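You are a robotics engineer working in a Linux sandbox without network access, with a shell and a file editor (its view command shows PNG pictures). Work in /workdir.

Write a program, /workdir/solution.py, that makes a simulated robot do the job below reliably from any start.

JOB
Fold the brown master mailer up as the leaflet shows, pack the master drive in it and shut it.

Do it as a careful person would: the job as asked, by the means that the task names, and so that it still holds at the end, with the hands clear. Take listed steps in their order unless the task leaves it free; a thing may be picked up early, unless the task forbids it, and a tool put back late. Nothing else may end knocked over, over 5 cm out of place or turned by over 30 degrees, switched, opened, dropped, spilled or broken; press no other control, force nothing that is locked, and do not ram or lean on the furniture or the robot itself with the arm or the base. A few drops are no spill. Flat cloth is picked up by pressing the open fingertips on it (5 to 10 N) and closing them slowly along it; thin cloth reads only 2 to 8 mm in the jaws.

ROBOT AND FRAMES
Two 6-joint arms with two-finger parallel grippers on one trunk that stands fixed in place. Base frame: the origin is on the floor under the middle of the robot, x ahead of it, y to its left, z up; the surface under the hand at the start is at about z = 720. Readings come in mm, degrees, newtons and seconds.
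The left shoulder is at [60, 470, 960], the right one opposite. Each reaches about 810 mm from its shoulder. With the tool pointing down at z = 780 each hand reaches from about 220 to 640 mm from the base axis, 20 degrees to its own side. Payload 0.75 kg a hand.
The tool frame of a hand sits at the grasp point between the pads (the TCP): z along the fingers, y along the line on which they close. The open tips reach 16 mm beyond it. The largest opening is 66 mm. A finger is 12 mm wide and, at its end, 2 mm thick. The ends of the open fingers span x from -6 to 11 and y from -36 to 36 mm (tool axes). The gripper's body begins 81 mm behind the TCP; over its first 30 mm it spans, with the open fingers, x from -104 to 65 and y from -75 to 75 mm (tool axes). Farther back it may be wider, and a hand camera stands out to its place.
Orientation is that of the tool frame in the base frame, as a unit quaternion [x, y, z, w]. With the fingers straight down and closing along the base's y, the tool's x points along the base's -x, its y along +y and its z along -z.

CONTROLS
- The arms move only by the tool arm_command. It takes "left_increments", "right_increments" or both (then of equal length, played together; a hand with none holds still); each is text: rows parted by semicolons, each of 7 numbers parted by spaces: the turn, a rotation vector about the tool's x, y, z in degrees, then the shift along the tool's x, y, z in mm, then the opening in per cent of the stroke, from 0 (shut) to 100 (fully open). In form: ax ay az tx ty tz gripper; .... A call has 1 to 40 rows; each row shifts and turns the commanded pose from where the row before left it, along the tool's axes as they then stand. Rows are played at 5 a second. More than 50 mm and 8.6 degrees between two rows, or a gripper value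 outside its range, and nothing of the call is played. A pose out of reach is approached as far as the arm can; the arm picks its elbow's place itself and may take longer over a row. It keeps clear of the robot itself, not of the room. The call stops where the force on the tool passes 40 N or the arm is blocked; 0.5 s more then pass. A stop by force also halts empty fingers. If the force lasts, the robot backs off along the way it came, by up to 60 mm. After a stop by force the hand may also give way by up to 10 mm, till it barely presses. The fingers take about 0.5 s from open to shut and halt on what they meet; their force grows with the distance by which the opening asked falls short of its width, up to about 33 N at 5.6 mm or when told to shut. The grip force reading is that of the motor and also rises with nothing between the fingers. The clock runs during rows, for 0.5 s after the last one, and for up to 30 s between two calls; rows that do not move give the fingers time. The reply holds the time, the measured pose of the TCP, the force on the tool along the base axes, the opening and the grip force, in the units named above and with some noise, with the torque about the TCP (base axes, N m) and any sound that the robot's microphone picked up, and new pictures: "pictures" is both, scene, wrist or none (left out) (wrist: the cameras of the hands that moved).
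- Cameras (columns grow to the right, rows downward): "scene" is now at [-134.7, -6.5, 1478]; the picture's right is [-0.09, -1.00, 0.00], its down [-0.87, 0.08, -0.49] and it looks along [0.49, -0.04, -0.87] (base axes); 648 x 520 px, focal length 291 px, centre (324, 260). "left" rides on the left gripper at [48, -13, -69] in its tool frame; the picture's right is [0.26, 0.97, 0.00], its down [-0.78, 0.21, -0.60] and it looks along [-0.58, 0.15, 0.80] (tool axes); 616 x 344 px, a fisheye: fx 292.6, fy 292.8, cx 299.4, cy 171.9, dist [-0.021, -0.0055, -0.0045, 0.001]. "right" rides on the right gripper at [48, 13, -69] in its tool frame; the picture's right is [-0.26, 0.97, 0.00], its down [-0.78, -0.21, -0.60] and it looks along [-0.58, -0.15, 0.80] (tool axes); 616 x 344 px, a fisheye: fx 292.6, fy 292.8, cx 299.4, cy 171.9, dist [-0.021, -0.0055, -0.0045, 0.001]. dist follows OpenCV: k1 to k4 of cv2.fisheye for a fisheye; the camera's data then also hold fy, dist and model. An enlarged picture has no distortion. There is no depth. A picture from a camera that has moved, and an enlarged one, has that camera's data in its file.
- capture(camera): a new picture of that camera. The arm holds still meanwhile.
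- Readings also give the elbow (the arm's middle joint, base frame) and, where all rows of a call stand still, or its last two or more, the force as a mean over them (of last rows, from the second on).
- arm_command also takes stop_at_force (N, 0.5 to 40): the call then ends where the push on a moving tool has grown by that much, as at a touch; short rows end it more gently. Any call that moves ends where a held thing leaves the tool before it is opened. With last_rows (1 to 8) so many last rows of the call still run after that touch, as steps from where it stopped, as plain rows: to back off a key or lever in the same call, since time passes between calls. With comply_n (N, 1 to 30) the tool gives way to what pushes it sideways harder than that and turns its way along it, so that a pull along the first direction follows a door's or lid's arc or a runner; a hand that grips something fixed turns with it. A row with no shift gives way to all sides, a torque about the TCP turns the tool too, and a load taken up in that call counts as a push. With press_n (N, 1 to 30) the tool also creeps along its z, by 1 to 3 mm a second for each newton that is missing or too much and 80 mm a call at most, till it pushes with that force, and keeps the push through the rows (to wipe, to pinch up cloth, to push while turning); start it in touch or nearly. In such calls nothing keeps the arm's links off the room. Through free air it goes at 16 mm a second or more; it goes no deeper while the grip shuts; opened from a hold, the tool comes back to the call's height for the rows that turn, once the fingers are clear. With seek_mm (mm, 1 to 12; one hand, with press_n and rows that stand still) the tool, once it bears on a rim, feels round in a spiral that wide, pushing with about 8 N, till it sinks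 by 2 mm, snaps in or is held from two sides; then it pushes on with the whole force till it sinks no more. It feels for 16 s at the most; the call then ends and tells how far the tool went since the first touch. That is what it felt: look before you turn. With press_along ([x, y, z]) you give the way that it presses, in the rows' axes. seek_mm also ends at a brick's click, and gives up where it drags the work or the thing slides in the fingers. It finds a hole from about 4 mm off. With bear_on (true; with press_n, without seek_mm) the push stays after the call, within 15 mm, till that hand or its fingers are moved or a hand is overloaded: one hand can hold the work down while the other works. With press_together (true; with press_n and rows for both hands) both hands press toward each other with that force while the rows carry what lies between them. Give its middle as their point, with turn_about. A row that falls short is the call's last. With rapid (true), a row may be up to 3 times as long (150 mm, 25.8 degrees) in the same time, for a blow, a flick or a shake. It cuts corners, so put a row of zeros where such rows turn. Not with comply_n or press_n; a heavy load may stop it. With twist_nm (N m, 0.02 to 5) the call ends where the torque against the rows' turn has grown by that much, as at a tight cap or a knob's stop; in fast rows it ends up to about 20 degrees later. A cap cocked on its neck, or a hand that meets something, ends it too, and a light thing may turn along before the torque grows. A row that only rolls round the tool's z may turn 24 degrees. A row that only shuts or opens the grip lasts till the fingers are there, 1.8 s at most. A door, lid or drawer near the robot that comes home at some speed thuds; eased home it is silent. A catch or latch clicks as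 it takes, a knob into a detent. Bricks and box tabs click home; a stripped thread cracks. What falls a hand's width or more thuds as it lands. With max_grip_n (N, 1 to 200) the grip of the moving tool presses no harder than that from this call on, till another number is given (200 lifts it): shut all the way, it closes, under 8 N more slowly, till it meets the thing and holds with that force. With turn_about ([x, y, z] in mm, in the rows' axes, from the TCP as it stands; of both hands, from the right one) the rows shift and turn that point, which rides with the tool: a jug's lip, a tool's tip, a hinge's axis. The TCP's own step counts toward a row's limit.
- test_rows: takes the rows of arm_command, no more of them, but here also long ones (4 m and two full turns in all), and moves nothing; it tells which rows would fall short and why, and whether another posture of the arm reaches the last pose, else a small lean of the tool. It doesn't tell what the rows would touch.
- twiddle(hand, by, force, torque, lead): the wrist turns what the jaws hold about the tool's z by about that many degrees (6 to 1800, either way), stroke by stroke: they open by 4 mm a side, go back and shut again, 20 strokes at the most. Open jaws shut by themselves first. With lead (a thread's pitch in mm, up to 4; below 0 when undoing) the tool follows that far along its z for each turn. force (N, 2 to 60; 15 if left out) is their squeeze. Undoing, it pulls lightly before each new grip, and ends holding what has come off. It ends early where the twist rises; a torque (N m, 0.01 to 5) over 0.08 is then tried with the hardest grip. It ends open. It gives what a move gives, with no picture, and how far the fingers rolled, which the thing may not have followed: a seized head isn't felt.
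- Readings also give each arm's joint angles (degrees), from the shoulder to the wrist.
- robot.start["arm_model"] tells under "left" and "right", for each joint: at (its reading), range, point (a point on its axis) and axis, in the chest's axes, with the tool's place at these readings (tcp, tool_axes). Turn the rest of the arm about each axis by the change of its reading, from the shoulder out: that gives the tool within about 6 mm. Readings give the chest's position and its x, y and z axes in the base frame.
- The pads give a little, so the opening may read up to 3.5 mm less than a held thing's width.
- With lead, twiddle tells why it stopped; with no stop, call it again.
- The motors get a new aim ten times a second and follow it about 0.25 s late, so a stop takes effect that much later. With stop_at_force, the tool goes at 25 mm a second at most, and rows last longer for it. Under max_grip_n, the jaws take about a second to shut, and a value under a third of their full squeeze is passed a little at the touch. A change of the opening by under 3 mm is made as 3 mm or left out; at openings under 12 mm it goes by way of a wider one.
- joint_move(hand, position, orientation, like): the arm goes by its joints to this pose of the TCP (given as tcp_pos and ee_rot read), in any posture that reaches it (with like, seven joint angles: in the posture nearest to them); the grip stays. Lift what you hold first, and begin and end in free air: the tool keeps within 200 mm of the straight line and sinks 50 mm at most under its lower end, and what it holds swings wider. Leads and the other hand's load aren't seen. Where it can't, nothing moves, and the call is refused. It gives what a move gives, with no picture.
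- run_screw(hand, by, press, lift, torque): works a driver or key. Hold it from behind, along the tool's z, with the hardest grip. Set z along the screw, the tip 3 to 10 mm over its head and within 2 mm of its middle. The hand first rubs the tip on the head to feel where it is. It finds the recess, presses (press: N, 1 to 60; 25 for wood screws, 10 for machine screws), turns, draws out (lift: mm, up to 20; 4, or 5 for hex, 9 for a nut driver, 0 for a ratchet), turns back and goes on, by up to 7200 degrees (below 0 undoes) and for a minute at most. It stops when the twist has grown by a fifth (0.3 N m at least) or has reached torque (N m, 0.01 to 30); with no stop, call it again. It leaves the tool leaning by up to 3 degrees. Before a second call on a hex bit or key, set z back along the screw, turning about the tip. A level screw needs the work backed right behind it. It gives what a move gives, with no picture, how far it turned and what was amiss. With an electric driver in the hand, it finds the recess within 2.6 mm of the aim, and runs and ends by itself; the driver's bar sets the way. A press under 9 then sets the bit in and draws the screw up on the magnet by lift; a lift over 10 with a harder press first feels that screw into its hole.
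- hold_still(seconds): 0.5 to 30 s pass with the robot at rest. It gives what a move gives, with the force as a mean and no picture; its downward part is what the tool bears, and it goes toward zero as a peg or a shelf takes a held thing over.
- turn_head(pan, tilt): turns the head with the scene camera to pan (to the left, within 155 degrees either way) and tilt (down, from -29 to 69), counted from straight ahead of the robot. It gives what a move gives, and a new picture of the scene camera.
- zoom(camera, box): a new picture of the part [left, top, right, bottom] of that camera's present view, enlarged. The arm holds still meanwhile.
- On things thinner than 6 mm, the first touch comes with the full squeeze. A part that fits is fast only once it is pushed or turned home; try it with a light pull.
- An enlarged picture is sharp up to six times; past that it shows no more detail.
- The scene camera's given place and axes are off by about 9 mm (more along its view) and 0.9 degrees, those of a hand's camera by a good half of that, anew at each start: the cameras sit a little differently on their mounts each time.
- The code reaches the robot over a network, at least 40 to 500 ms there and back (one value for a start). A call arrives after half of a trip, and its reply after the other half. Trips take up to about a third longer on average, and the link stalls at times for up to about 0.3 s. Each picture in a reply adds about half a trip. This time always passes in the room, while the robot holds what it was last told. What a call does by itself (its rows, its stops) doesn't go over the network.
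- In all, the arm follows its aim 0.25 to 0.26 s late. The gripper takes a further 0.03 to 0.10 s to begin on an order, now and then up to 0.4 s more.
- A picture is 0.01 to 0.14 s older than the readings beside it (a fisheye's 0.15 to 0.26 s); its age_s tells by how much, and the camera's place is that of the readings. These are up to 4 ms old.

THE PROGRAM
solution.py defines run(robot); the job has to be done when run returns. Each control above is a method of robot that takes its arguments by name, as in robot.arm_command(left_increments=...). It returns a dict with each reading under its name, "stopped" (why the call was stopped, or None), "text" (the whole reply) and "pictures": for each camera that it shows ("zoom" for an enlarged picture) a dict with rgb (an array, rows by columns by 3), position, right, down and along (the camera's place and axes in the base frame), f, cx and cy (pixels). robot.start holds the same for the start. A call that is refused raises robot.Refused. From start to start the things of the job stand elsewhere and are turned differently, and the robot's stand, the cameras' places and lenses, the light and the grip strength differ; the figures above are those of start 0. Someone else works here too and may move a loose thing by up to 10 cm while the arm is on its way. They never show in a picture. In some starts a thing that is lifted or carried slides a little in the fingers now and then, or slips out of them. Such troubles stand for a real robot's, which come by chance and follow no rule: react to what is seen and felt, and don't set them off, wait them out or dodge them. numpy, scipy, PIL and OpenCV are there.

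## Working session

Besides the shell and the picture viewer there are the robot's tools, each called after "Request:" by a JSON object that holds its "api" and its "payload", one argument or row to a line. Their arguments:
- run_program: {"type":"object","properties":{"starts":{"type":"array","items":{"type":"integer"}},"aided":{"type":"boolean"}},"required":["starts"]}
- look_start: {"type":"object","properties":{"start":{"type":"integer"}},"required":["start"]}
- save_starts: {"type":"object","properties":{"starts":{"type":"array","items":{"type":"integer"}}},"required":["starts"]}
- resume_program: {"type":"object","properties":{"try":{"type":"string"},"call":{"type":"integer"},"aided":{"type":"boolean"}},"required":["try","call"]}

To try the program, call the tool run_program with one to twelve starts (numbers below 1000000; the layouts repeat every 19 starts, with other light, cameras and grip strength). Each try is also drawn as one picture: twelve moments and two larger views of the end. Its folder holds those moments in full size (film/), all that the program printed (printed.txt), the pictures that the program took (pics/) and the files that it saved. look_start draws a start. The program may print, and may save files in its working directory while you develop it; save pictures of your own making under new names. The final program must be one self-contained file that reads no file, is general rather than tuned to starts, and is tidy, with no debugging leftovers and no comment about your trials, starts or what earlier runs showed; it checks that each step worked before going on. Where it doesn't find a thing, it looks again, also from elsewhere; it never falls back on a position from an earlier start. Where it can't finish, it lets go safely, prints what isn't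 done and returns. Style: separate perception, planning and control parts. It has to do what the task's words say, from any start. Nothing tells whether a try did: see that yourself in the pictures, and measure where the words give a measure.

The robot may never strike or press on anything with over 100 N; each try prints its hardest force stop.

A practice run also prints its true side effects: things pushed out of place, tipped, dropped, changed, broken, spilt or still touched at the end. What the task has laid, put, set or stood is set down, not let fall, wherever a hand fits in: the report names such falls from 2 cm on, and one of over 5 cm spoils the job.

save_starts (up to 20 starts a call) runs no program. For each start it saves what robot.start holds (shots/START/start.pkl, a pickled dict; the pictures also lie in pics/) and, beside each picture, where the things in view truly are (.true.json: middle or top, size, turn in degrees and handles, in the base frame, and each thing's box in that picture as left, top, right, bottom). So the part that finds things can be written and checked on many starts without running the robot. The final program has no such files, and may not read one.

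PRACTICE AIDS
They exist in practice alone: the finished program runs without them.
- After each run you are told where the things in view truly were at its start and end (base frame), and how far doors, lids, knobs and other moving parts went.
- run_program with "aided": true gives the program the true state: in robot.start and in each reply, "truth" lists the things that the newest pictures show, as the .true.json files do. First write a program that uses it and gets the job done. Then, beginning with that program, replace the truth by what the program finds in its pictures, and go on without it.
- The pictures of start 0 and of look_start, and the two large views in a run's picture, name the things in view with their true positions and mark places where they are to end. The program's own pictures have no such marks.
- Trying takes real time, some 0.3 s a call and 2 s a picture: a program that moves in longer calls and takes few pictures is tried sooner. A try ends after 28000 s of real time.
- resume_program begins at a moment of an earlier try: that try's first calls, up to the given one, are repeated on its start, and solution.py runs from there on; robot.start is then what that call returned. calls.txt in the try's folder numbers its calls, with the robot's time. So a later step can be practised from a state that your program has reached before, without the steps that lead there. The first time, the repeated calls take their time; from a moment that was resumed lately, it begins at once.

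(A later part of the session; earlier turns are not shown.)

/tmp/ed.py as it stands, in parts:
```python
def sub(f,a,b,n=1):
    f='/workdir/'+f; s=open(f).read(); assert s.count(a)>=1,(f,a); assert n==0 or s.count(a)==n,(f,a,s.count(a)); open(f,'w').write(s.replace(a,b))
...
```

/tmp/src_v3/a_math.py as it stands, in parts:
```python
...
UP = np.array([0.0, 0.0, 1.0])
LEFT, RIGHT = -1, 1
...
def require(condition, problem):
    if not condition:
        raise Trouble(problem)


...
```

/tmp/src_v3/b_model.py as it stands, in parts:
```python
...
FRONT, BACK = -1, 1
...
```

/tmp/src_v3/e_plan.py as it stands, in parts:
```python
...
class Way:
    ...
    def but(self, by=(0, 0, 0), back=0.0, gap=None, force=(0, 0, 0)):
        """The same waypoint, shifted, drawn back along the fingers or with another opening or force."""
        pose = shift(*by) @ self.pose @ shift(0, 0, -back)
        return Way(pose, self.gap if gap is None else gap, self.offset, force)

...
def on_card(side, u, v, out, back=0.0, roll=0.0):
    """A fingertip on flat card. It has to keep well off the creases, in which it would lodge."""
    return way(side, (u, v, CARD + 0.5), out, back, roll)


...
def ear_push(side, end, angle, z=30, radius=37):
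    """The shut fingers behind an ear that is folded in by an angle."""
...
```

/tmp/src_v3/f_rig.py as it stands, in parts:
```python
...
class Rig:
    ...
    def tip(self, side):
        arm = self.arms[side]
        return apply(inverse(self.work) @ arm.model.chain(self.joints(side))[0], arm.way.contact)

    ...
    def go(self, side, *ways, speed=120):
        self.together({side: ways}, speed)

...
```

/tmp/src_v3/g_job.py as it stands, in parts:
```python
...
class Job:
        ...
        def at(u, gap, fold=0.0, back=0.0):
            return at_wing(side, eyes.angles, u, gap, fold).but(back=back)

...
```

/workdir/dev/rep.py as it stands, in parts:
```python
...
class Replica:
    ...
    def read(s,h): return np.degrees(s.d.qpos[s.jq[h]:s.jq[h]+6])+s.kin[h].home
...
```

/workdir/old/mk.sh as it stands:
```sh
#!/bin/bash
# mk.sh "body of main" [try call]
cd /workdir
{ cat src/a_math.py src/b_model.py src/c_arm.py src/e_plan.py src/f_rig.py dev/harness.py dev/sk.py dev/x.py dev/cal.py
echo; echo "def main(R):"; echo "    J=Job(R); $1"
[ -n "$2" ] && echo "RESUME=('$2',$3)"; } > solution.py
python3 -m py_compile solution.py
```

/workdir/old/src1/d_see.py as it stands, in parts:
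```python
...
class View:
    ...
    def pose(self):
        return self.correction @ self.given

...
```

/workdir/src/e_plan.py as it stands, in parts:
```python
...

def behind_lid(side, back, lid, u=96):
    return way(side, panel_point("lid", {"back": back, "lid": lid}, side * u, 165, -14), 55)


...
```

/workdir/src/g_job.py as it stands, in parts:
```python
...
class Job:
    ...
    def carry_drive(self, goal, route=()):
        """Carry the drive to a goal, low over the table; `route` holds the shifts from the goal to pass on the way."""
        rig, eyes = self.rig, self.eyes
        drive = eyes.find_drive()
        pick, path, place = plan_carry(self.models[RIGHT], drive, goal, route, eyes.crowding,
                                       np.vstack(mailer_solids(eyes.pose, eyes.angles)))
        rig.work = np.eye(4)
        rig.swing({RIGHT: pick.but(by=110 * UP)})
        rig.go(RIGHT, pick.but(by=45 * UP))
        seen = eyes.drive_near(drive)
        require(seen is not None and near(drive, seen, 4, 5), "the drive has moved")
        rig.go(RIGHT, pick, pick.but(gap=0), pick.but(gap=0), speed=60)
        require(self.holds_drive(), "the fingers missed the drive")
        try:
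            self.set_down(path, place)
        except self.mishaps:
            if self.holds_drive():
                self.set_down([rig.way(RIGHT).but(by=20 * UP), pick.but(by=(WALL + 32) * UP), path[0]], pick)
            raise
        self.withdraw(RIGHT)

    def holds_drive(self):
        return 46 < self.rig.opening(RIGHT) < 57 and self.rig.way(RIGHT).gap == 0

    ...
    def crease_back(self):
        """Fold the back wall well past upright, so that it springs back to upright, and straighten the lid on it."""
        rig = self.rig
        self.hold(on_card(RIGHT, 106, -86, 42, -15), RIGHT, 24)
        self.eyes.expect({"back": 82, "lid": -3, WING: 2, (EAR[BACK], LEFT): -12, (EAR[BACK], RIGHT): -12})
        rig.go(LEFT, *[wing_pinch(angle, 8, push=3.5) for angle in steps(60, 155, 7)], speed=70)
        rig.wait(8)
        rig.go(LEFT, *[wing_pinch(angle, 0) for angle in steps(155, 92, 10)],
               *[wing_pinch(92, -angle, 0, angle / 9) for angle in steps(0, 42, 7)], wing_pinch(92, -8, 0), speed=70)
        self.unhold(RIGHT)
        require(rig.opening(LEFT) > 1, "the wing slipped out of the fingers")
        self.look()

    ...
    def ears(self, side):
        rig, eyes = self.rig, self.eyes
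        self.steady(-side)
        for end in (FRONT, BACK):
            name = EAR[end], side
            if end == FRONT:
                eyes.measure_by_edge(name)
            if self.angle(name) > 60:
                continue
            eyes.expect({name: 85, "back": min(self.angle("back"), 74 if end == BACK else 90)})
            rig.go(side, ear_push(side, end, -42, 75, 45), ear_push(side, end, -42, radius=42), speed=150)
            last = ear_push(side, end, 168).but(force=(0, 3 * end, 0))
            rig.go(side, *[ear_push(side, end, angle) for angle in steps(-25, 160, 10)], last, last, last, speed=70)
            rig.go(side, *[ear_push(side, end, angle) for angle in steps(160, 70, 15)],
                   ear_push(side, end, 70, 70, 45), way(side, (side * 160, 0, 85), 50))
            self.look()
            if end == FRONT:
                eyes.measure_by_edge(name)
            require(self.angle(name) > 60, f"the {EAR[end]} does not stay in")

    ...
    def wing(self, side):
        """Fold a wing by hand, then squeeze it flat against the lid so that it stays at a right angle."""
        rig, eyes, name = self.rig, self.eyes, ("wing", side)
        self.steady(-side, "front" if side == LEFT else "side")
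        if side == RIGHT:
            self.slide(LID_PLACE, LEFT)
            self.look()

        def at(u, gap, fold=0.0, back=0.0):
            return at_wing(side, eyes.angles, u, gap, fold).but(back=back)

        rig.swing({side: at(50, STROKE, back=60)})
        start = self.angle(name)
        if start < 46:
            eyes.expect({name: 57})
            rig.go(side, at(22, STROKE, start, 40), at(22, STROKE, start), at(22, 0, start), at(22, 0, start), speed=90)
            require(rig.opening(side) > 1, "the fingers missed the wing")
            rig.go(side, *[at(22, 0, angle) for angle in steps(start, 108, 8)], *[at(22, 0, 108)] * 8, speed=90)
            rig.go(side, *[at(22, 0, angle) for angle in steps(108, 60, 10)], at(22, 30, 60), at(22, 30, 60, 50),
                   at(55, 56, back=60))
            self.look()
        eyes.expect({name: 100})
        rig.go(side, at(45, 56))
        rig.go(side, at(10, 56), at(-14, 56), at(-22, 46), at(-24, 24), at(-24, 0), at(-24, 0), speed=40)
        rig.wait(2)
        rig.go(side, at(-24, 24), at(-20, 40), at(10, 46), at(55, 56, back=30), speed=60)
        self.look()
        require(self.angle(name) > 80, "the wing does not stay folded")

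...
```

```bash
cd /workdir; cat dev/mk.sh; cat dev/harness.py | head -120; ls runs | tail -12; cat runs/042_start74/printed.txt | head -60
```

```text
#!/bin/bash
# mk.sh ["extra code"] [try call]
cd /workdir
{ cat src/[a-g]_*.py dev/harness.py; echo "$1"
[ -n "$2" ] && echo "RESUME=('$2',$3)"; } > solution.py
python3 -m py_compile solution.py
# ---- development harness: logging, truth-based eyes, record/resume ----
import sys, pickle, time, glob
np.set_printoptions(precision=1,suppress=True,linewidth=220)
_TN={'front':'front wall','back':'back wall','lid':'lid','tuck':'tuck flap','front ear':'front ear','back ear':'back ear','outer':'outer wall','top':'wall top','inner':'inner wall','wing':'lid wing'}
_AB={'front':'F','back':'B','lid':'lid','tuck':'tuck','front ear':'fe','back ear':'be','outer':'o','top':'t','inner':'i','wing':'w'}
def _tn(n): return 'brown master mailer '+(_TN[n] if isinstance(n,str) else HAND[n[1]]+' '+_TN[n[0]])
def ab(n): return _AB[n] if isinstance(n,str) else HAND[n[1]][0]+_AB[n[0]]
def true_angles(r):
    T={x['name']:x for x in r.get('truth',[])}
    return {n:T[_tn(n)]['now'] for n in PANELS if n!='base' and _tn(n) in T}
def true_drive(r):
    for x in r.get('truth',[]):
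        if x['name']=='master drive': return x
def true_pose(r,known={}):
    T={x['name']:x for x in r.get('truth',[])}; A={**known,**true_angles(r)}; P=[];Q=[]; b=T.get('brown master mailer')
    if b: P.append((0,0)); Q.append(b['centre'][:2])
    for n,(par,p,_,_) in PANELS.items():
        if par is None or _tn(n) not in T or n[0]=='wing': continue
        q=par; ok=True
        while q!='base': ok&=q in A; q=PANELS[q][0]
        if ok: P.append(panel_point(par,A,p[0],{'back ear':83.5,'front ear':-83.5}.get(n[0],p[1]),MID)[:2]); Q.append(T[_tn(n)]['pivot'][:2])
    if len(P)<2 and not b: return None
    P=np.array(P,float);Q=np.array(Q,float); p=P-P.mean(0); q=Q-Q.mean(0); y=np.radians(b['yaw']) if b else 0; w=3e3 if b else 0
    yaw=np.degrees(np.arctan2((p[:,0]*q[:,1]-p[:,1]*q[:,0]).sum()+w*np.sin(y),(p*q).sum()+w*np.cos(y)))
    return on_table(*(Q.mean(0)-turn((0,0,1),yaw)[:2,:2]@P.mean(0)),yaw)
OUT=[]; FINE=False; ECHO=False; T00=time.time(); RESUME=None
def say(*a):
    OUT.append(' '.join(str(x) for x in a))
    if ECHO: print(OUT[-1])
    else: open('out.txt','w').write('\n'.join(OUT)+'\n')
class Rec:
    def __init__(s,robot):
        s._r=robot; s.Refused=robot.Refused; s._old=[]; s.rig=None; s.A={}; s.shown={}; s.P=None; s.ptxt=''
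        if RESUME and not ECHO: s._old=pickle.load(open(glob.glob('/workdir/runs/'+RESUME[0]+'*/rec.pkl')[0],'rb'))[:RESUME[1]+1]
        s.start=s._old[0][2] if s._old else robot.start; s._log=[('start',{},s.start)]
    def note(s,i,name,kw,r):
        f=sys._getframe(2)
        while f.f_code.co_name in ('go','swing','together','play','wait','look','picture','<lambda>','_look','track','looking_round'): f=f.f_back
        s.A.update(true_angles(r)); P=true_pose(r,s.A); s.P=s.P if P is None else P; t='%d %.0f %s'%(i,r.get('time',0),f.f_code.co_name if name=='arm_command' else name[:4])
        if s.P is not None:
            b=[x for x in r.get('truth',[]) if x['name']=='brown master mailer']
            p=' (%.0f %.0f %.0f%s)'%(s.P[0,3],s.P[1,3],yaw_of(s.P),' t%g'%b[0]['tilt'] if b and b[0]['tilt'] else '')
            if p!=s.ptxt: t+=p; s.ptxt=p
        for n,a in s.A.items():
            if abs(a-s.shown.get(n,0))>=1.5: t+=' %s=%.0f'%(ab(n),a); s.shown[n]=a
        for sd,h in HAND.items():
            if s.rig and h+'_increments' in kw:
                arm=s.rig.arms[sd]; M=arm.model.chain(arm.joints(r))[0]; I=inverse(s.rig.work if s.P is None else s.P); v=lambda x:' '.join(('%.1f' if FINE else '%.0f')%(a+1e-9) for a in x).replace('-0 ','0 ')
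                t+=' |%s %s e %s F %s o%.0f'%(h[0],v(apply(I@M,arm.way.contact)),v(I[:3,:3]@(apply(M,arm.way.contact)-arm.way.tip)),v(-I[:3,:3]@r[h+'_wrist_force']),r[h+'_opening'])
        x=' '.join(l for l in r.get('text','').split('\n') if not l.startswith(('left_','right_','chest','head','time','left joints allow','right joints allow','stops so far','taken')))
        if name!='zoom': say(t,'' if 'of its own' in x else x[:200])
    def __getattr__(s,name):
        def f(**kw):
            i=len(s._log)
            if i<len(s._old):
                assert s._old[i][0]==name,(i,name,s._old[i][0]); r=s._old[i][2]
                if s._old[i][1]!=kw: say('!! differs',i)
            else:
                try: r=getattr(s._r,name)(**kw)
                except s.Refused as e: r=dict(refused=str(e))
            s._log.append((name,kw,r))
            if 'refused' in r: say('REFUSED',r['refused']); raise s.Refused(r['refused'])
            s.note(i,name,kw,r); return r
        return f

_print=print
def print(*a):
    if ECHO: _print(*a)
    else: say('##',*a); _print(*a)
LOOKS=[]
_Eyes=Eyes
class Eyes(_Eyes):
    def track(s,pose):
        R=s.robot; before=dict(s.angles); worked=dict(s.expected); out=_Eyes.track(s,pose); share,p,A,_=out
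        LOOKS.append(dict(i=len(R._log)-1,pose=pose,before=before,angles={**before,**worked},worked=worked,out=(p,A,share),mount=s.mount,screens=s.screens(),P=R.P,A=dict(R.A),pal=vars(s.palette),clutter=list(s.clutter)))
        if R.P is not None:
            d=inverse(R.P)@p
            say('   see %d sh %.2f d(%.1f %.1f %.1f)'%(len(R._log)-1,share,d[0,3],d[1,3],yaw_of(d)),' '.join('%s %.0f/%.0f'%(ab(n),A[n],R.A.get(n,0)) for n in A if n in worked or (n in('back','lid') and abs(A[n]-R.A.get(n,0))>3)))
        else: say('   see %d sh %.2f (%.0f %.0f %.0f)'%(len(R._log)-1,share,p[0,3],p[1,3],yaw_of(p)),' '.join('%s %.0f'%(ab(n),A[n]) for n in A if n in worked or n in('back','lid')))
        return out
    def measure_by_edge(s,name): _Eyes.measure_by_edge(s,name); say('   edge',ab(name),s.angles[name],s.robot.A.get(name))
    def top_is_even(s):
        r=_Eyes.top_is_even(s); say('   even',r,[round(float(s.view.roughness(apply(s.pose,block(steps(u-4,u+4,2),steps(-42,42,1),[WALL+CARD]))).reshape(5,-1).mean(0).max()),2) for u in (-64,64)]); return r
    def drive_near(s,guess,height=0.):
        p=_Eyes.drive_near(s,guess,height); d=true_drive(s.robot._log[-1][2])
        say('   drive',None if p is None else '%.1f %.1f %.0f'%(p[0,3],p[1,3],wrap(yaw_of(p),180)),d and (d['centre'],wrap(d['yaw'],180),d['tilt'])); return p
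_Cal=Calibration
class Calibration(_Cal):
    def fit(s,reach):
        t=time.process_time(); n=_Cal.fit(s,reach); tips=np.vstack(hand_solids(0)[:2])
        say('   cal',n,s.x,np.array([apply(s.tool(s.x,sd,q),tips)[:,2].min()-z for sd,q,z in s.touches]),'%.1fs'%(time.process_time()-t)); return n
class TruthEyes:
    def __init__(s,robot,screens): s.R=robot; s.pose=None; s.angles={n:0. for n in PANELS if n!='base'}
    def look(s): s.R.capture(camera='scene'); s.angles.update(s.R.A); s.pose=s.R.P
    def expect(s,a): pass
    def measure_by_edge(s,n): pass
    def top_is_even(s): return True
    def crowding(s,p): return 0
    def find_drive(s): d=true_drive(s.R.capture(camera='scene')); return on_table(*d['centre'][:2],d['yaw'])
    def drive_near(s,guess,height=0): return s.find_drive()
    drive_is_inside=_Eyes.drive_is_inside
_Job=Job
class Job(_Job):
    def __init__(s,robot): _Job.__init__(s,robot); robot.rig=s.rig; globals()['J']=s
    def steps(s): return _Job.steps(s)[FIRST:LAST]
FIRST=0; LAST=None
_run=run
def run(robot):
    R=Rec(robot)
    try: _run(R)
    except Exception:
        import traceback; say(traceback.format_exc()); raise
    finally:
        if not ECHO: pickle.dump(R._log,open('rec.pkl','wb')); pickle.dump(LOOKS,open('looks.pkl','wb'))
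041_start48
041_start52
041_start53
041_start56
042_start39
042_start46
042_start53
042_start56
042_start59
042_start64
042_start66
042_start74
raising the back wall: a move was stopped (stopped in row 4 (right hand): the force on the tool passed its limit at 42 N (the readings are from after the stop); the commanded pose is now the measured one)
folding the right wing: a move was stopped (stopped in row 12 (right hand): the held thing left the tool; the commanded pose is now the measured one)
packing the drive: the fingers missed the drive
The mailer is folded, packed and shut.
```

```bash
cd /workdir; cat dev/mc.py | head -80; cat /tmp/ed.py; nproc; free -g
```

```text
# kinematic dry run of the whole job with margins
exec(open('/workdir/dev/dbg.py').read())
import json,collections
st=pickle.load(open('/workdir/shots/12/start.pkl','rb'))
M=collections.defaultdict(list)
C=collections.defaultdict(list); NOW={}
SL=json.load(open('/workdir/dev/sleeves.json'))
import functools
@functools.lru_cache(None)
def _hp(g): return np.unique(np.vstack([filled(p) for p in hand_solids(g)]).round(),axis=0)
def HP(g): return _hp(round(g/11)*11)
def clear(P):
    x,y=SL[NOW['n']]; P=P-(0,0,720)
    def cyl(cx,cy,r,h): d=np.stack([np.hypot(P[:,0]-cx,P[:,1]-cy)-r,P[:,2]-h],1); return np.where((d<0).all(1),d.max(1),np.linalg.norm(np.maximum(d,0),axis=1))
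    mic=np.min([cyl(x,y,23,107),cyl(x-92,y-3,22,50),cyl(x-172,y-5,27,67),cyl(x-55,y-135,60,15),cyl(x-55,y-135,22,152)],axis=0)
    lf=np.where((P[:,1]<y+72)|(P[:,1]>y+305),((x+160+P[:,2]*.73)-P[:,0])*.8,99)
    dr=np.array([99.])
    if NOW['drive'] is not None: d=np.abs(apply(inverse(NOW['drive']),P+(0,0,720))-(0,0,10))-(48,27,11); dr=np.where((d<0).all(1),d.max(1),np.linalg.norm(np.maximum(d,0),axis=1))
    return mic,lf,dr
class Bot:
    start=st; Refused=KeyError
def caller():
    f=sys._getframe(2)
    while f.f_code.co_name in ('go','swing','together','play','hold','unhold','<lambda>','slide'): f=f.f_back
    return '%s:%d'%(f.f_code.co_name,f.f_lineno)
def plat(pose,gap):
    best=99
    for S in hand_solids(gap):
        P=apply(pose,S); P=np.vstack([P,*[(P[:,None]*t+P[None]*(1-t)).reshape(-1,3) for t in (.25,.5)]])
        d=np.stack([P[:,0]-178,P[:,2]-833],1); best=min(best,np.where((d<0).all(1),d.max(1),np.linalg.norm(np.maximum(d,0),axis=1)).min())
    return best
class DRig(Rig):
    def play(s,paths):
        c=caller(); s.clicks+=1
        for side,ps in paths.items():
            arm=s.arms[side]
            if arm.command is None: arm.command=arm.nominal.chain(arm.q)[0]
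            for g,q in ps:
                dq=np.abs(q-arm.q).max(); arm.rows([(g,q)]); lo,hi=arm.model.limits.T
                qa=arm.nominal.solve(arm.command,q)[0]
                M[(s.step,c,HAND[side][0])].append((qa[2],np.minimum(qa-lo,hi-qa)[[0,1,3,4,5]].min(),abs(q[4]),dq,plat(arm.command,g.gap) if arm.command[0,3]<350 else 99,apply(g.tcp,np.vstack(hand_solids(g.gap)))[:,0].max()))
                if side==RIGHT or g.tip[0]>430:
                    P=apply(g.tcp,HP(g.gap))
                    for nm,d in zip(('mic','leaflet','drive'),clear(P)): C[(s.step,c,HAND[side][0],nm)].append((d.min(),NOW['n']))
        return max(map(len,paths.values())),False
    def joints(s,side): return s.arms[side].q
    def opening(s,side): return 50 if sys._getframe(1).f_code.co_name =='holds_drive' else 2
    def wait(s,t): pass
class DEyes:
    def __init__(s,pose,drive,rng): s.pose=pose; s.drive=drive; s.rng=rng; s.angles={n:0. for n in PANELS if n!='base'}; s.n=np.zeros(3)
    e={}; inside=False
    def expect(s,e): s.e={**s.e,**e}
    def measure_by_edge(s,n): pass
    def top_is_even(s): return True
    def crowding(s,p): return int((clear(p)[0]<10).sum())
    def drive_is_inside(s): return s.inside
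    def look(s):
        s.angles.update({k:v+s.rng.uniform(-4,4) for k,v in s.e.items()}); s.e={}
        n=s.n*.7+s.rng.uniform(-1,1,3)*(3,3,1.5); s.pose=nudged(s.pose,n-s.n); s.n=n
        if s.angles['back']>60 and -30<s.angles['lid']<20: s.angles['lid']=s.rng.uniform(-13,0)
    def find_drive(s): return s.drive
    def drive_near(s,g,h=0): return s.drive
class _C: touches=[]
def dry(n,seed,first=1,last=None,setup=None):
    rng=np.random.default_rng(seed)
    T={t['name']:t for t in json.load(open('/workdir/shots/%d/pics/000_scene.true.json'%n))['things']}
    b,d=T['brown master mailer'],T['master drive']; J=Job(Bot); J.rig=DRig(Bot); sh=rng.normal(0,4,2)
    J.eyes=DEyes(on_table(*(b['centre'][:2]+sh),b['yaw']),on_table(*(d['centre'][:2]+sh),d['yaw']),rng); J.calibration=_C; J.calibrate=J.look
    for a in J.rig.arms.values(): a.correct(rng.normal(0,1,6)*(1.1,.4,.5,3.5,1.2,4.5))
    cd=J.carry_drive
    def carry(goal,*a):
        NOW['drive']=None; cd(goal,*a); J.eyes.drive=goal; J.eyes.inside=bool(a); NOW['drive']=None if a else goal
    NOW.update(n=n,drive=J.eyes.drive)
    J.carry_drive=carry; J.rig.step=0; J.withdraw()
    if setup: setup(J,rng)
    for i,(name,step) in list(enumerate(J.steps()))[first:last]:
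        J.rig.step=i
        try: step()
        except Trouble as e:
            import traceback; print(n,seed,name,e,[(f.name,f.lineno) for f in traceback.extract_tb(e.__traceback__)][1:-3]); J.grip=None; J.withdraw()
def sub(f,a,b,n=1):
    f='/workdir/'+f; s=open(f).read(); assert s.count(a)>=1,(f,a); assert n==0 or s.count(a)==n,(f,a,s.count(a)); open(f,'w').write(s.replace(a,b))
def between(f,a,b,new):
    f='/workdir/'+f; s=open(f).read(); i=s.index(a); j=s.index(b,i); open(f,'w').write(s[:i]+new+s[j:])
A,B,C,D,E,F,G=['src/%s.py'%n for n in 'a_math b_model c_arm d_see e_plan f_rig g_job'.split()]
2
               total        used        free      shared  buff/cache   available
Mem:               3           0           3           0           0           3
Swap:              0           0           0
```

```bash
cd /workdir; for s in 46 53 56 39 74 59 64 66; do echo "== $s"; grep -n "crease_back\|hold" runs/042_start$s/out.txt | sed -n 1,14p | grep -B2 -A2 crease_back | cut -c1-200; done
```

```text
== 46
77:89 183 hold (375 135 -89) |r 105 -78 17 e 2 0 -4 F 3 -2 4 o0 
78:90 186 hold (375 136 -89) |r 106 -78 2 e 1 1 -2 F 1 -1 -30 o0 
79:91 193 crease_back (368 134 -90) lid=24 lbe=-11 lw=-32 |l -93 1 48 e -4 7 8 F 10 7 -24 o2 
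80:92 202 hold lid=15 lbe=-44 lw=-34 rw=-4 
81:93 210 crease_back (375 136 -90) B=87 lid=-4 lbe=-21 lw=1 |l -95 70 88 e -5 5 1 F 2 -2 1 o2 
82:94 213 unhold (376 133 -91) B=90 lid=-7 |r 105 -78 18 e 2 -1 -5 F 2 -1 4 o0 
84:96 214 hold (376 132 -91) rbe=-21 |r 65 -64 17 e 4 1 -4 F -2 1 -2 o0 
== 53
77:89 170 hold (381 143 -88) |r 112 -86 18 e 1 1 -3 F 3 -2 4 o0 
78:90 172 hold (381 144 -88) |r 112 -87 2 e -1 0 -2 F -1 2 -32 o0 
79:91 180 crease_back (374 142 -88) lid=24 lbe=-10 lw=-34 |l -83 -1 47 e -3 8 7 F 9 8 -22 o2 
80:92 188 hold (373 142 -88) lid=16 lbe=-36 rw=-2 
81:93 196 crease_back (382 143 -89 t1) B=87 lid=-4 lbe=-17 lw=0 |l -83 66 88 e -4 6 1 F 3 -2 2 o2 
82:94 199 unhold (381 140 -90 t1) B=90 lid=-6 |r 111 -85 20 e 1 -1 -4 F 4 -1 3 o0 
84:96 200 hold (381 140 -89 t1) rbe=-17 |r 68 -71 20 e 0 0 -2 F -3 1 -2 o0 
== 56
77:89 186 hold (376 144 -90 t1) |r 112 -81 20 e 1 0 -2 F 2 -2 4 o0 
78:90 189 hold (376 145 -90 t1) B=47 |r 113 -81 3 e 0 0 -0 F -2 1 -30 o0 
79:91 196 crease_back (377 144 -90) B=143 lid=24 lbe=-11 lw=-34 |l -88 -7 47 e -9 10 7 F 11 6 -22 o2 
80:92 205 hold (377 144 -91) B=151 lid=15 lbe=-41 
81:93 213 crease_back (377 144 -90 t1) B=90 lid=-7 lbe=-19 lw=2 |l -87 65 87 e -5 4 0 F 3 -2 2 o2 
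82:94 216 unhold (376 140 -92 t1) B=93 lid=-9 |r 111 -80 22 e 1 -1 -2 F 3 -1 4 o0 
84:96 218 hold (376 140 -91 t1) rbe=-19 |r 70 -69 20 e 3 -2 -2 F -3 1 -3 o0 
== 39
83:95 202 hold |r 112 -84 19 e 3 1 -3 F 3 -3 3 o0 
84:96 205 hold (381 110 -90) |r 111 -85 4 e 2 0 0 F -2 1 -30 o0 
85:97 213 crease_back (383 108 -91) B=143 lid=24 lbe=-10 ro=0 lw=-34 |l -88 -14 48 e -4 10 8 F 9 5 -21 o2 
86:98 221 hold B=151 lid=14 lbe=-41 
87:99 229 crease_back (382 109 -91) B=88 lid=-4 lbe=-19 lw=1 |l -89 63 87 e -3 5 -0 F 2 -3 2 o2 
88:100 232 unhold (382 107 -91) B=89 |r 109 -84 22 e 1 0 -1 F 2 -2 4 o0 
90:102 234 hold (381 106 -91) rbe=-19 |r 67 -70 21 e 2 0 -1 F -2 2 -2 o0 
== 74
77:89 182 hold |r 108 -80 19 e 1 2 -3 F 3 -2 3 o0 
78:90 185 hold (378 126 -91 t1) |r 109 -81 2 e 2 1 -1 F -9 4 -36 o0 
79:91 192 crease_back (378 127 -91) B=143 lid=23 lbe=-11 lw=-34 |l -91 -9 46 e -7 9 7 F 7 4 -18 o2 
80:92 201 hold B=149 lid=17 lbe=-32 
81:93 202 crease_back B=148 lid=12 lbe=-30 lw=-36 |l -90 -9 47 e -3 -69 -40 F 2 -1 -2 o2 stopped in row 4 (right hand): the force on the tool passed its limit at 42 N (the readings are from after the 
107:118 247 hold |r 62 -19 21 e 0 0 -1 F -3 3 -2 o0 
108:119 250 hold (382 126 -89) |r 61 -19 6 e -3 0 2 F 0 1 -22 o0 
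== 59
100:113 195 hold (386 99 -90) |r 100 -89 20 e 1 0 -1 F 2 -2 4 o0 
101:114 198 hold (387 100 -90) |r 101 -91 3 e 1 -2 -1 F -7 4 -32 o0 
102:115 205 crease_back (378 99 -89) lid=25 lbe=-10 lw=-34 |l -96 -9 47 e -3 7 7 F 9 8 -22 o2 
103:116 214 hold lid=16 lbe=-39 rw=-2 
104:117 222 crease_back (387 101 -90) B=87 lid=-3 lbe=-18 lw=0 |l -99 59 86 e -5 5 -1 F 2 -2 1 o2 
105:118 224 unhold (387 98 -90) B=90 lid=-5 |r 98 -89 22 e 0 0 -1 F 2 -2 4 o0 
107:120 226 hold rbe=-18 |r 58 -77 18 e 2 -2 -3 F -3 1 -1 o0 
== 64
77:89 178 hold |r 114 -87 19 e 0 -1 -2 F 2 -1 4 o0 
78:90 182 hold (385 90 -90) |r 115 -89 3 e 0 -1 -1 F -5 3 -33 o0 
79:91 189 crease_back B=143 lid=24 lbe=-11 lw=-35 |l -84 -14 47 e -7 9 7 F 9 5 -21 o2 
80:92 198 hold B=152 lid=13 lbe=-45 
81:93 205 crease_back (385 89 -90 t1) B=89 lid=-5 lbe=-21 lw=1 |l -85 59 86 e -5 4 -1 F 2 -3 3 o2 
82:94 208 unhold (383 85 -91 t1) B=91 |r 112 -87 22 e 1 -1 -2 F 2 -2 3 o0 
84:96 210 hold (384 85 -91 t1) rbe=-21 |r 72 -74 20 e 2 -1 -1 F -2 0 -2 o0 
== 66
85:97 172 hold |r 116 -83 18 e 4 2 -4 F 2 -2 3 o0 
86:98 175 hold (381 114 -90 t1) |r 116 -84 3 e 2 1 -1 F -3 1 -31 o0 
87:99 182 crease_back (382 113 -90) B=143 lid=24 lbe=-10 lw=-34 |l -85 -10 47 e -7 10 7 F 11 6 -22 o2 
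88:100 190 hold B=152 lid=15 lbe=-42 
89:101 198 crease_back (381 114 -90 t1) B=89 lid=-5 lbe=-19 lw=1 |l -84 64 86 e -5 4 -0 F 2 -3 2 o2 
90:102 201 unhold (380 110 -91 t1) B=91 lid=-7 |r 113 -82 22 e 2 0 -2 F 2 -2 3 o0 
92:104 202 hold (380 110 -90 t1) rbe=-19 |r 71 -72 19 e 3 -1 -3 F -2 2 -2 o0 
```

```bash
cd /workdir; grep -n -B12 -A14 "## folding the right wing" runs/042_start74/out.txt | cut -c1-220; echo; grep -n -B14 -A14 "## packing" runs/042_start74/out.txt | cut -c1-220; echo; grep -n -B14 -A12 "## folding the" runs/042_start64/out.txt | cut -c1-220
```

```text
218-226 566 steady (371 43 -92) |l -88 -3 34 e 4 -1 -3 F 1 3 -10 o8 
219-   see 227 sh 0.97 d(-1.1 4.3 0.4) 
220-228 568 slide (356 47 -90) |l -88 -3 34 e -1 -2 -3 F -2 -1 3 o8 
221-229 570 slide (355 49 -90) |l -88 -3 34 e -2 -3 -3 F -2 -2 0 o8 
222-   see 230 sh 0.95 d(-1.1 4.0 0.3) 
223-231 576 wing |r 154 67 177 e 0 0 1 F -1 3 -0 o63 
224-232 580 wing (354 49 -90) rw=-0 |r 97 66 123 e -1 1 1 F -3 2 -0 o2 
225-233 588 wing (353 50 -91 t1) rw=107 |r 70 48 125 e 1 3 1 F -6 3 0 o2 
226-234 594 wing (353 49 -91) rw=58 |r 157 71 177 e -2 0 1 F -3 3 0 o56 
227-   see 235 sh 1.00 d(-1.7 4.0 0.2) rw 56/58
228-236 596 wing (353 49 -90) |r 119 64 125 e -1 0 3 F -2 3 0 o56 
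229-237 600 wing (360 53 -88 t2) lid=0 rw=157 |r 62 61 123 e 5 6 -0 F -1 0 1 o11 stopped in row 12 (right hand): the held thing left the tool; the commanded pose is now the measured one
230:## folding the right wing: a move was stopped (stopped in row 12 (right hand): the held thing left the tool; the commanded pose is now the measured one)
231-238 601 join (359 53 -88 t2) 
232-239 603 draw_back (363 57 -92 t2) lt=79 rw=155 |l -84 -13 35 e 0 -1 0 F -1 -1 2 o32 
233-240 605 draw_back (364 57 -92 t2) |l -83 -43 74 e -2 0 -0 F -2 -1 3 o32 
234-241 607 rise |l -123 -43 151 e -1 1 1 F -2 -1 1 o32 
235-242 610 withdraw |l -260 -63 243 e 1 1 3 F -1 0 2 o66 
236-243 611 join (365 59 -93) 
237-244 613 draw_back (370 71 -90) rw=102 |r 77 52 122 e 0 0 -1 F -2 2 -1 o35 
238-245 615 draw_back rw=93 |r 101 52 167 e 0 -1 -0 F 4 -4 1 o35 
239-246 616 rise |r 190 55 167 e -1 2 -0 F 3 -5 2 o35 
240-247 620 withdraw |r 329 -61 241 e -1 0 1 F 1 -2 1 o64 
241-   see 248 sh 0.97 d(-1.4 3.7 0.5) B 93/90 lid -6/-1 rw 91/93
242-249 622 withdraw |l -248 -58 245 e 2 2 5 F -1 -1 1 o66 |r 329 -61 241 e -1 0 1 F 1 -3 0 o64 
243-250 626 steady |l -146 -40 125 e 1 -1 0 F -1 0 -2 o39 |r 186 -25 127 e -3 0 -3 F -2 2 -0 o0 
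244-   see 251 sh 0.97 d(-1.5 3.6 0.5) B 93/90 lid -5/-1

267-274 685 tuck (355 45 -90) B=88 lid=-75 tuck=117 li=102 |r 8 160 93 e 0 3 4 F 2 -2 -4 o2 
268-275 689 hold (355 45 -91) 
269-276 693 tuck (354 44 -90) lid=-44 tuck=68 |r 32 110 199 e 0 -1 -1 F 4 -4 1 o40 
270-277 695 tuck (354 44 -91) |r 145 85 218 e 3 2 -2 F 3 -3 -0 o40 
271-   see 278 sh 0.97 d(-0.3 4.3 0.7) lid -44/-44 tuck 69/68
272-279 699 let_go (353 45 -91) |l -147 -37 124 e -1 0 -1 F -3 -1 1 o36 
273-280 705 withdraw |l -273 -46 244 e 2 2 4 F -1 0 2 o64 |r 305 -39 240 e 0 0 -0 F 2 -3 -0 o64 
274-   see 281 sh 1.00 d(0.3 4.0 0.4) 
275-   drive None ([489.0, -124.0, 730.0], 89.0, 0)
276-   drive 495.3 -125.3 90 ([489.0, -124.0, 730.0], 89.0, 0)
277-285 713 carry_drive |r 169 147 120 e 1 2 -0 F -4 3 -1 o64 
278-286 714 carry_drive |r 167 142 53 e 0 -2 -2 F 1 0 -1 o64 
279-   drive 495.7 -125.3 90 ([489.0, -124.0, 730.0], 89.0, 0)
280-288 732 carry_drive |r 164 150 18 e -3 6 8 F -2 4 -14 o43 
281:## packing the drive: the fingers missed the drive
282-289 733 draw_back |l -273 -45 247 e 2 3 7 F -1 -1 1 o64 
283-290 735 draw_back |l -289 -46 290 e -1 1 2 F 0 0 2 o64 
284-291 736 rise |l -289 -46 291 e -1 2 2 F 0 -1 3 o64 
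285-292 737 withdraw |l -277 -48 242 e -2 0 2 F 0 0 -1 o64 
286-293 744 draw_back (353 44 -91) |r 164 149 14 e -3 4 5 F -1 1 -6 o66 
287-294 746 draw_back |r 168 133 57 e 1 -3 -2 F 3 -4 3 o66 
288-295 748 rise |r 165 134 151 e -3 -2 1 F 1 -1 2 o66 
289-296 752 withdraw (353 45 -91) |r 304 -38 240 e -1 1 -0 F 2 -3 0 o66 
290-   see 297 sh 1.00 d(0.4 4.0 0.4) 
291-298 754 withdraw |l -277 -48 239 e -2 -1 -1 F 0 1 -0 o64 |r 304 -38 240 e -1 1 -0 F 1 -2 0 o66 
292-   see 299 sh 1.00 d(0.4 4.0 0.4) 
293-   drive None ([497.0, -120.0, 730.0], 88.0, 0)
294-   drive 503.0 -120.7 89 ([497.0, -120.0, 730.0], 88.0, 0)
295-303 761 carry_drive |r 161 153 116 e -2 1 0 F -2 5 -1 o66 

121-130 311 steady |l -82 -68 111 e -1 -1 -1 F -1 -1 2 o41 |r 198 -30 128 e 0 -2 -2 F 0 -1 2 o0 
122-   see 131 sh 0.93 d(7.9 -0.5 0.3) 
123-132 316 steady |l -31 -59 33 e 0 -2 -1 F 2 2 -12 o2 
124-   see 133 sh 0.94 d(8.0 -0.6 0.4) 
125-   edge rfe -9.0 -12.2
126-134 318 ears |r 121 -92 29 e 1 -3 -1 F -2 2 -2 o0 
127-135 324 ears (378 88 -92) rfe=172 |r 60 -41 27 e 2 0 -3 F -3 -1 -2 o0 
128-136 327 ears (377 88 -92) rfe=92 |r 169 2 81 e 1 -1 -4 F 3 -4 3 o0 
129-   see 137 sh 0.93 d(8.3 -0.2 0.5) B 74/74 rfe 85/92
130-   edge rfe 99.0 91.5
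131-138 330 ears (379 89 -90) B=64 rbe=-14 |r 123 93 40 e 0 8 10 F -3 1 -10 o0 
132-139 335 ears B=68 |r 68 51 28 e 8 12 -2 F -2 2 -2 o0 
133-140 338 ears |r 169 -3 83 e -1 1 -2 F 3 -2 3 o0 
134-   see 141 sh 0.95 d(8.4 -0.3 0.5) B 68/68 rbe -13/-14
135:## folding the right ears in: the back ear does not stay in
136-142 341 draw_back (379 88 -90) |l -31 -59 33 e 1 -1 -1 F -1 -2 -1 o26 
137-143 343 draw_back |l -53 -59 79 e 0 -1 -0 F -3 -2 3 o26 
138-144 345 rise |l -92 -58 151 e -1 1 1 F -2 -2 2 o26 
139-145 348 withdraw |l -231 -72 239 e 0 -1 -1 F -1 -3 -0 o66 
140-146 350 draw_back |r 169 -5 84 e 0 0 -1 F 1 -2 2 o0 
141-147 352 draw_back |r 207 -5 114 e -1 0 -3 F 3 -2 2 o0 
142-148 353 rise |r 207 -6 147 e -2 -1 -3 F -1 0 2 o0 
143-149 356 withdraw (379 89 -90) |r 350 -69 238 e 1 -2 -2 F 2 -3 1 o66 
144-   see 150 sh 0.95 d(8.3 -0.4 0.5) 
145-151 361 steady (379 88 -90) |l -82 -69 113 e -1 -1 1 F 0 -1 -1 o39 |r 197 -29 129 e -2 -1 -1 F -2 2 -2 o0 
146-   see 152 sh 0.95 d(8.3 -0.5 0.5) 
147-153 366 steady (379 87 -90) B=70 |l -34 -60 33 e -1 -3 -1 F 1 1 -9 o2 
```

```bash
cd /workdir; grep -h -A1 "   drive [0-9]" runs/04[12]_start*/out.txt | grep "carry_drive.* o[45]" | cut -c1-120; echo; grep -h "ears.*|[lr] .* [0-9]* \(8\|9\)[0-9] [0-9]* e" runs/042_start*/out.txt | grep -v " o6" | cut -c1-110 | head -40
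```

```text
36 60 carry_drive |r 320 -89 11 e 1 1 -1 F -1 0 -5 o50 
37 76 carry_drive |r 344 -11 3 e 0 -1 -3 F -3 3 -1 o49 
57 120 carry_drive |r 344 -11 3 e 1 -1 -3 F -2 2 1 o49 
254 711 carry_drive |r 172 130 3 e -2 0 -3 F -1 2 -2 o49 
36 59 carry_drive |r 263 -43 5 e 0 1 -1 F -1 -1 -9 o49 
213 531 carry_drive |r 249 132 5 e -1 2 -1 F -3 3 -2 o49 
36 65 carry_drive |r 312 103 4 e 0 1 -2 F -2 1 0 o49 
36 64 carry_drive |r 316 58 9 e 1 -1 -1 F 0 0 -5 o51 
222 594 carry_drive |r 199 140 7 e 0 1 1 F -1 2 -3 o49 
36 60 carry_drive |r 320 -90 10 e 2 -1 0 F -1 3 -5 o50 
216 574 carry_drive |r 165 143 4 e -3 3 -2 F 0 1 -3 o49 
36 57 carry_drive |r 267 -15 6 e -3 1 -0 F 0 1 -3 o49 
216 528 carry_drive |r 184 127 4 e -2 1 -2 F -2 4 -1 o49 
36 66 carry_drive |r 312 104 6 e -1 1 -0 F -2 1 -2 o49 
218 567 carry_drive |r 172 136 5 e -3 0 -1 F -3 3 -1 o49 
52 71 carry_drive |r 321 -124 5 e 1 0 -1 F 0 3 -3 o49 
239 557 carry_drive |r 163 134 9 e 0 1 -1 F -2 1 -0 o50 
36 60 carry_drive |r 176 305 4 e 2 2 -2 F -4 2 -0 o49 
233 602 carry_drive |r 238 140 3 e -1 0 -3 F -2 4 -3 o49 
36 54 carry_drive |r 89 316 4 e 2 0 -2 F -5 1 -3 o49 
224 524 carry_drive |r 234 139 4 e 1 2 -2 F -2 4 -1 o49 
36 60 carry_drive |r 156 273 6 e 0 0 -0 F -7 1 -3 o49 
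288 732 carry_drive |r 164 150 18 e -3 6 8 F -2 4 -14 o43 
306 766 carry_drive |r 162 155 6 e -1 2 -0 F -3 4 -2 o49 
```

```bash
cd /workdir; cat > /tmp/e1.py <<'EOF'
exec(open('/tmp/ed.py').read())
sub(G,"on_card(RIGHT, 106, -86, 42, -15), RIGHT, 24)","on_card(RIGHT, 106, -86, 42, -15), RIGHT, 20)")
sub(G,"""        rig.go(RIGHT, pick, pick.but(gap=0), pick.but(gap=0), speed=60)
        require(self.holds_drive(), "the fingers missed the drive")
""","""        self.grip_drive(pick)
""")
sub(G,"""    def holds_drive(self):
""",'''    def grip_drive(self, pick):
        """The jaws are barely wider than the drive: where a finger lands on it, try a little to either side."""
        rig = self.rig
        for aside in (0, 5, -5):
            spot = pick.but(by=aside * pick.pose[:3, 1] * (1, 1, 0))
            rig.go(RIGHT, spot.but(by=28 * UP), spot, speed=60)
            if rig.tip(RIGHT)[2] < spot.tip[2] + 4:
                rig.go(RIGHT, spot.but(gap=0), spot.but(gap=0))
                break
        require(self.holds_drive(), "the fingers missed the drive")

    def holds_drive(self):
''')
sub(G,"rig.go(side, ear_push(side, end, -42, 75, 45), ear_push(side, end, -42, radius=42), speed=150)",
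      "rig.go(side, before_ear(side, end, 75), before_ear(side, end, 30), speed=150)")
sub(E,"""def behind_lid(""",'''def before_ear(side, end, z):
    """Outside an open ear. The back wall may lean outward, and its ear with it."""
    return ear_push(side, end, -42, z, 40 + z / 15).but(by=(0, 10 if end == BACK else 0, 0))


def behind_lid(''')
sub(G,"""        rig.go(side, at(10, 56), at(-14, 56), at(-22, 46), at(-24, 24), at(-24, 0), at(-24, 0), speed=40)
""","""        rig.go(side, at(10, 56), at(-14, 56), at(-22, 46), at(-24, 24), speed=40)
        rig.go(side, at(-24, 0), at(-24, 0))
""")
EOF
python3 /tmp/e1.py; sed -n 80,140p dev/mc.py; grep -n "def tip" -A3 src/f_rig.py
```

```text
            import traceback; print(n,seed,name,e,[(f.name,f.lineno) for f in traceback.extract_tb(e.__traceback__)][1:-3]); J.grip=None; J.withdraw()
            if i==1: J.place=J.eyes.pose=flat_place(J.eyes.pose)
def report():
    for k,v in sorted(M.items(),key=lambda kv:kv[0][0]):
        v=np.array(v); lo=v.min(0); hi=v.max(0); t=''
        if lo[0]<24: t+=' elbow %.0f'%lo[0]
        if lo[1]<6: t+=' limit %.0f'%lo[1]
        if hi[3]>14: t+=' speed %.0f (pitch %.0f)'%(hi[3],lo[2])
        if lo[4]<8: t+=' platform %.0f'%lo[4]
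        if hi[5]>650: t+=' far %.0f'%hi[5]
        if t: print(k,t,src.split('\n')[int(k[1].split(':')[1])-1].strip()[:70])
    for k,v in sorted(C.items(),key=lambda kv:kv[0][0]):
        if min(v)[0]<15: print(k,'%.0f'%min(v)[0],sorted({n for d,n in v if d<15}),src.split('\n')[int(k[1].split(':')[1])-1].strip()[:60])
if __name__=='__main__': exec(sys.argv[1]); report()
107:    def tip(self, side):
108-        arm = self.arms[side]
109-        return apply(inverse(self.work) @ arm.model.chain(self.joints(side))[0], arm.way.contact)
110-
```

```bash
cd /workdir; python3 - <<'EOF'
exec(open('/tmp/ed.py').read())
sub(G,"aside * pick.pose[:3, 1] * (1, 1, 0))","aside * pick.pose[:3, 1])")
EOF
(python3 dev/mc.py "for n in range(0,19,2): dry(n,n)" > /tmp/m1.txt 2>&1 &  python3 dev/mc.py "for n in range(1,19,2): dry(n,n)" > /tmp/m2.txt 2>&1; wait); cut -c1-190 /tmp/m1.txt /tmp/m2.txt; dev/mk.sh
```

```text
(2, 'pry_wing:1542', 'r')  limit 4 self.hold(holder, RIGHT, 19)
(2, 'pry_wing:1556', 'r')  limit 4 rig.together({LEFT: path, RIGHT: [holder.but(force=holder.force - spot
(2, 'back_wall:1514', 'r')  limit 5 self.unhold(RIGHT)
(2, 'back_wall:1515', 'r')  limit 6 platform 0 self.hold(holder, RIGHT, 16)
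(2, 'back_wall:1530', 'r')  limit 6 platform 1 self.unhold(RIGHT)
(3, 'front_wall:1599', 'l')  platform -5 rig.go(LEFT, before_front(110).but(by=(0, 10, 0)), before_front(75), b
(3, 'front_wall:1600', 'l')  platform 4 rig.go(LEFT, *[front_push(angle, np.interp(angle, (8, 30, 120, 150), (
(4, 'ears:1621', 'l')  speed 16 (pitch 35) rig.go(side, before_ear(side, end, 75), before_ear(side, end, 30), spe
(5, 'ears:1621', 'r')  speed 22 (pitch 25) rig.go(side, before_ear(side, end, 75), before_ear(side, end, 30), spe
(6, 'right_back_wall:1651', 'r')  limit 5 rig.go(side, behind_lid(side, 85, lid, 160), behind_lid(side, 60, lid,
(7, 'seat_tabs:1681', 'l')  speed 16 (pitch 31) rig.go(side, loose, loose, loose.but(back=60), loose.but(by=(side * 80
(10, 'tuck:1729', 'r')  speed 28 (pitch 3) rig.go(RIGHT, *folding((lid, tuck), (-80, 120), 0.08), speed=70)
(10, 'tuck:1731', 'r')  speed 24 (pitch 3) rig.go(RIGHT, *folding((-80, 120), (-45, 68), 0.2), loose, loose.but(b
(1, 'feel_card:1443', 'l', 'leaflet') 11 [4] rig.together({side: [spot, spot.pressing(8), spot.pressing(8
(1, 'lay_out:1433', 'l', 'leaflet') 11 [4] rig.together({side: [rig.way(side).but(), rig.way(side).but(
(2, 'pry_wing:1542', 'r', 'drive') 13 [0, 10] self.hold(holder, RIGHT, 19)
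(2, 'pry_wing:1556', 'r', 'drive') 13 [0, 10] rig.together({LEFT: path, RIGHT: [holder.but(force=holder.fo
(2, 'back_wall:1514', 'r', 'drive') 13 [0, 10] self.unhold(RIGHT)
(4, 'ears:1621', 'l', 'leaflet') 9 [4, 16] rig.go(side, before_ear(side, end, 75), before_ear(side, end
(5, 'ears:1621', 'r', 'drive') 7 [0, 2, 4, 6, 8, 10, 12, 14, 16, 18] rig.go(side, before_ear(side, end, 75), before_ear(side, end
(5, 'ears:1623', 'r', 'drive') 7 [0, 2, 4, 6, 8, 10, 12, 14, 16, 18] rig.go(side, *[ear_push(side, end, angle) for angle in steps
(6, 'roll_side:1661', 'r', 'mic') 13 [18] rig.go(side, at_flap(side, SIDE_EDGE + 12, 70), at_flap(side
(11, 'set_down:1500', 'r', 'mic') 14 [10] rig.go(RIGHT, *[spot.but(gap=0) for spot in path], speed=100
(1, 'feel_card:1443', 'r')  limit 6 rig.together({side: [spot, spot.pressing(8), spot.pressing(8)] for sid
(2, 'pry_wing:1542', 'r')  limit 5 self.hold(holder, RIGHT, 19)
(2, 'pry_wing:1556', 'r')  limit 5 rig.together({LEFT: path, RIGHT: [holder.but(force=holder.force - spot
(2, 'back_wall:1514', 'r')  limit 6 self.unhold(RIGHT)
(2, 'back_wall:1515', 'r')  platform 2 self.hold(holder, RIGHT, 16)
(2, 'back_wall:1530', 'r')  platform 3 self.unhold(RIGHT)
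(3, 'front_wall:1599', 'l')  platform 2 rig.go(LEFT, before_front(110).but(by=(0, 10, 0)), before_front(75), b
(4, 'ears:1621', 'l')  speed 18 (pitch 35) rig.go(side, before_ear(side, end, 75), before_ear(side, end, 30), spe
(5, 'ears:1621', 'r')  speed 23 (pitch 25) rig.go(side, before_ear(side, end, 75), before_ear(side, end, 30), spe
(7, 'seat_tabs:1681', 'l')  speed 16 (pitch 29) rig.go(side, loose, loose, loose.but(back=60), loose.but(by=(side * 80
(10, 'tuck:1729', 'r')  speed 20 (pitch 12) rig.go(RIGHT, *folding((lid, tuck), (-80, 120), 0.08), speed=70)
(10, 'tuck:1731', 'r')  speed 17 (pitch 12) rig.go(RIGHT, *folding((-80, 120), (-45, 68), 0.2), loose, loose.but(b
(2, 'pry_wing:1542', 'r', 'drive') 14 [3, 15] self.hold(holder, RIGHT, 19)
(2, 'pry_wing:1556', 'r', 'drive') 14 [3, 15] rig.together({LEFT: path, RIGHT: [holder.but(force=holder.fo
(2, 'back_wall:1514', 'r', 'drive') 14 [3, 15] self.unhold(RIGHT)
(5, 'ears:1621', 'r', 'drive') 7 [1, 3, 7, 9, 11, 13, 15, 17] rig.go(side, before_ear(side, end, 75), before_ear(side, end
(5, 'ears:1623', 'r', 'drive') 7 [1, 3, 5, 7, 9, 11, 13, 15, 17] rig.go(side, *[ear_push(side, end, angle) for angle in steps
(11, 'set_down:1500', 'r', 'mic') 7 [15] rig.go(RIGHT, *[spot.but(gap=0) for spot in path], speed=100
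```

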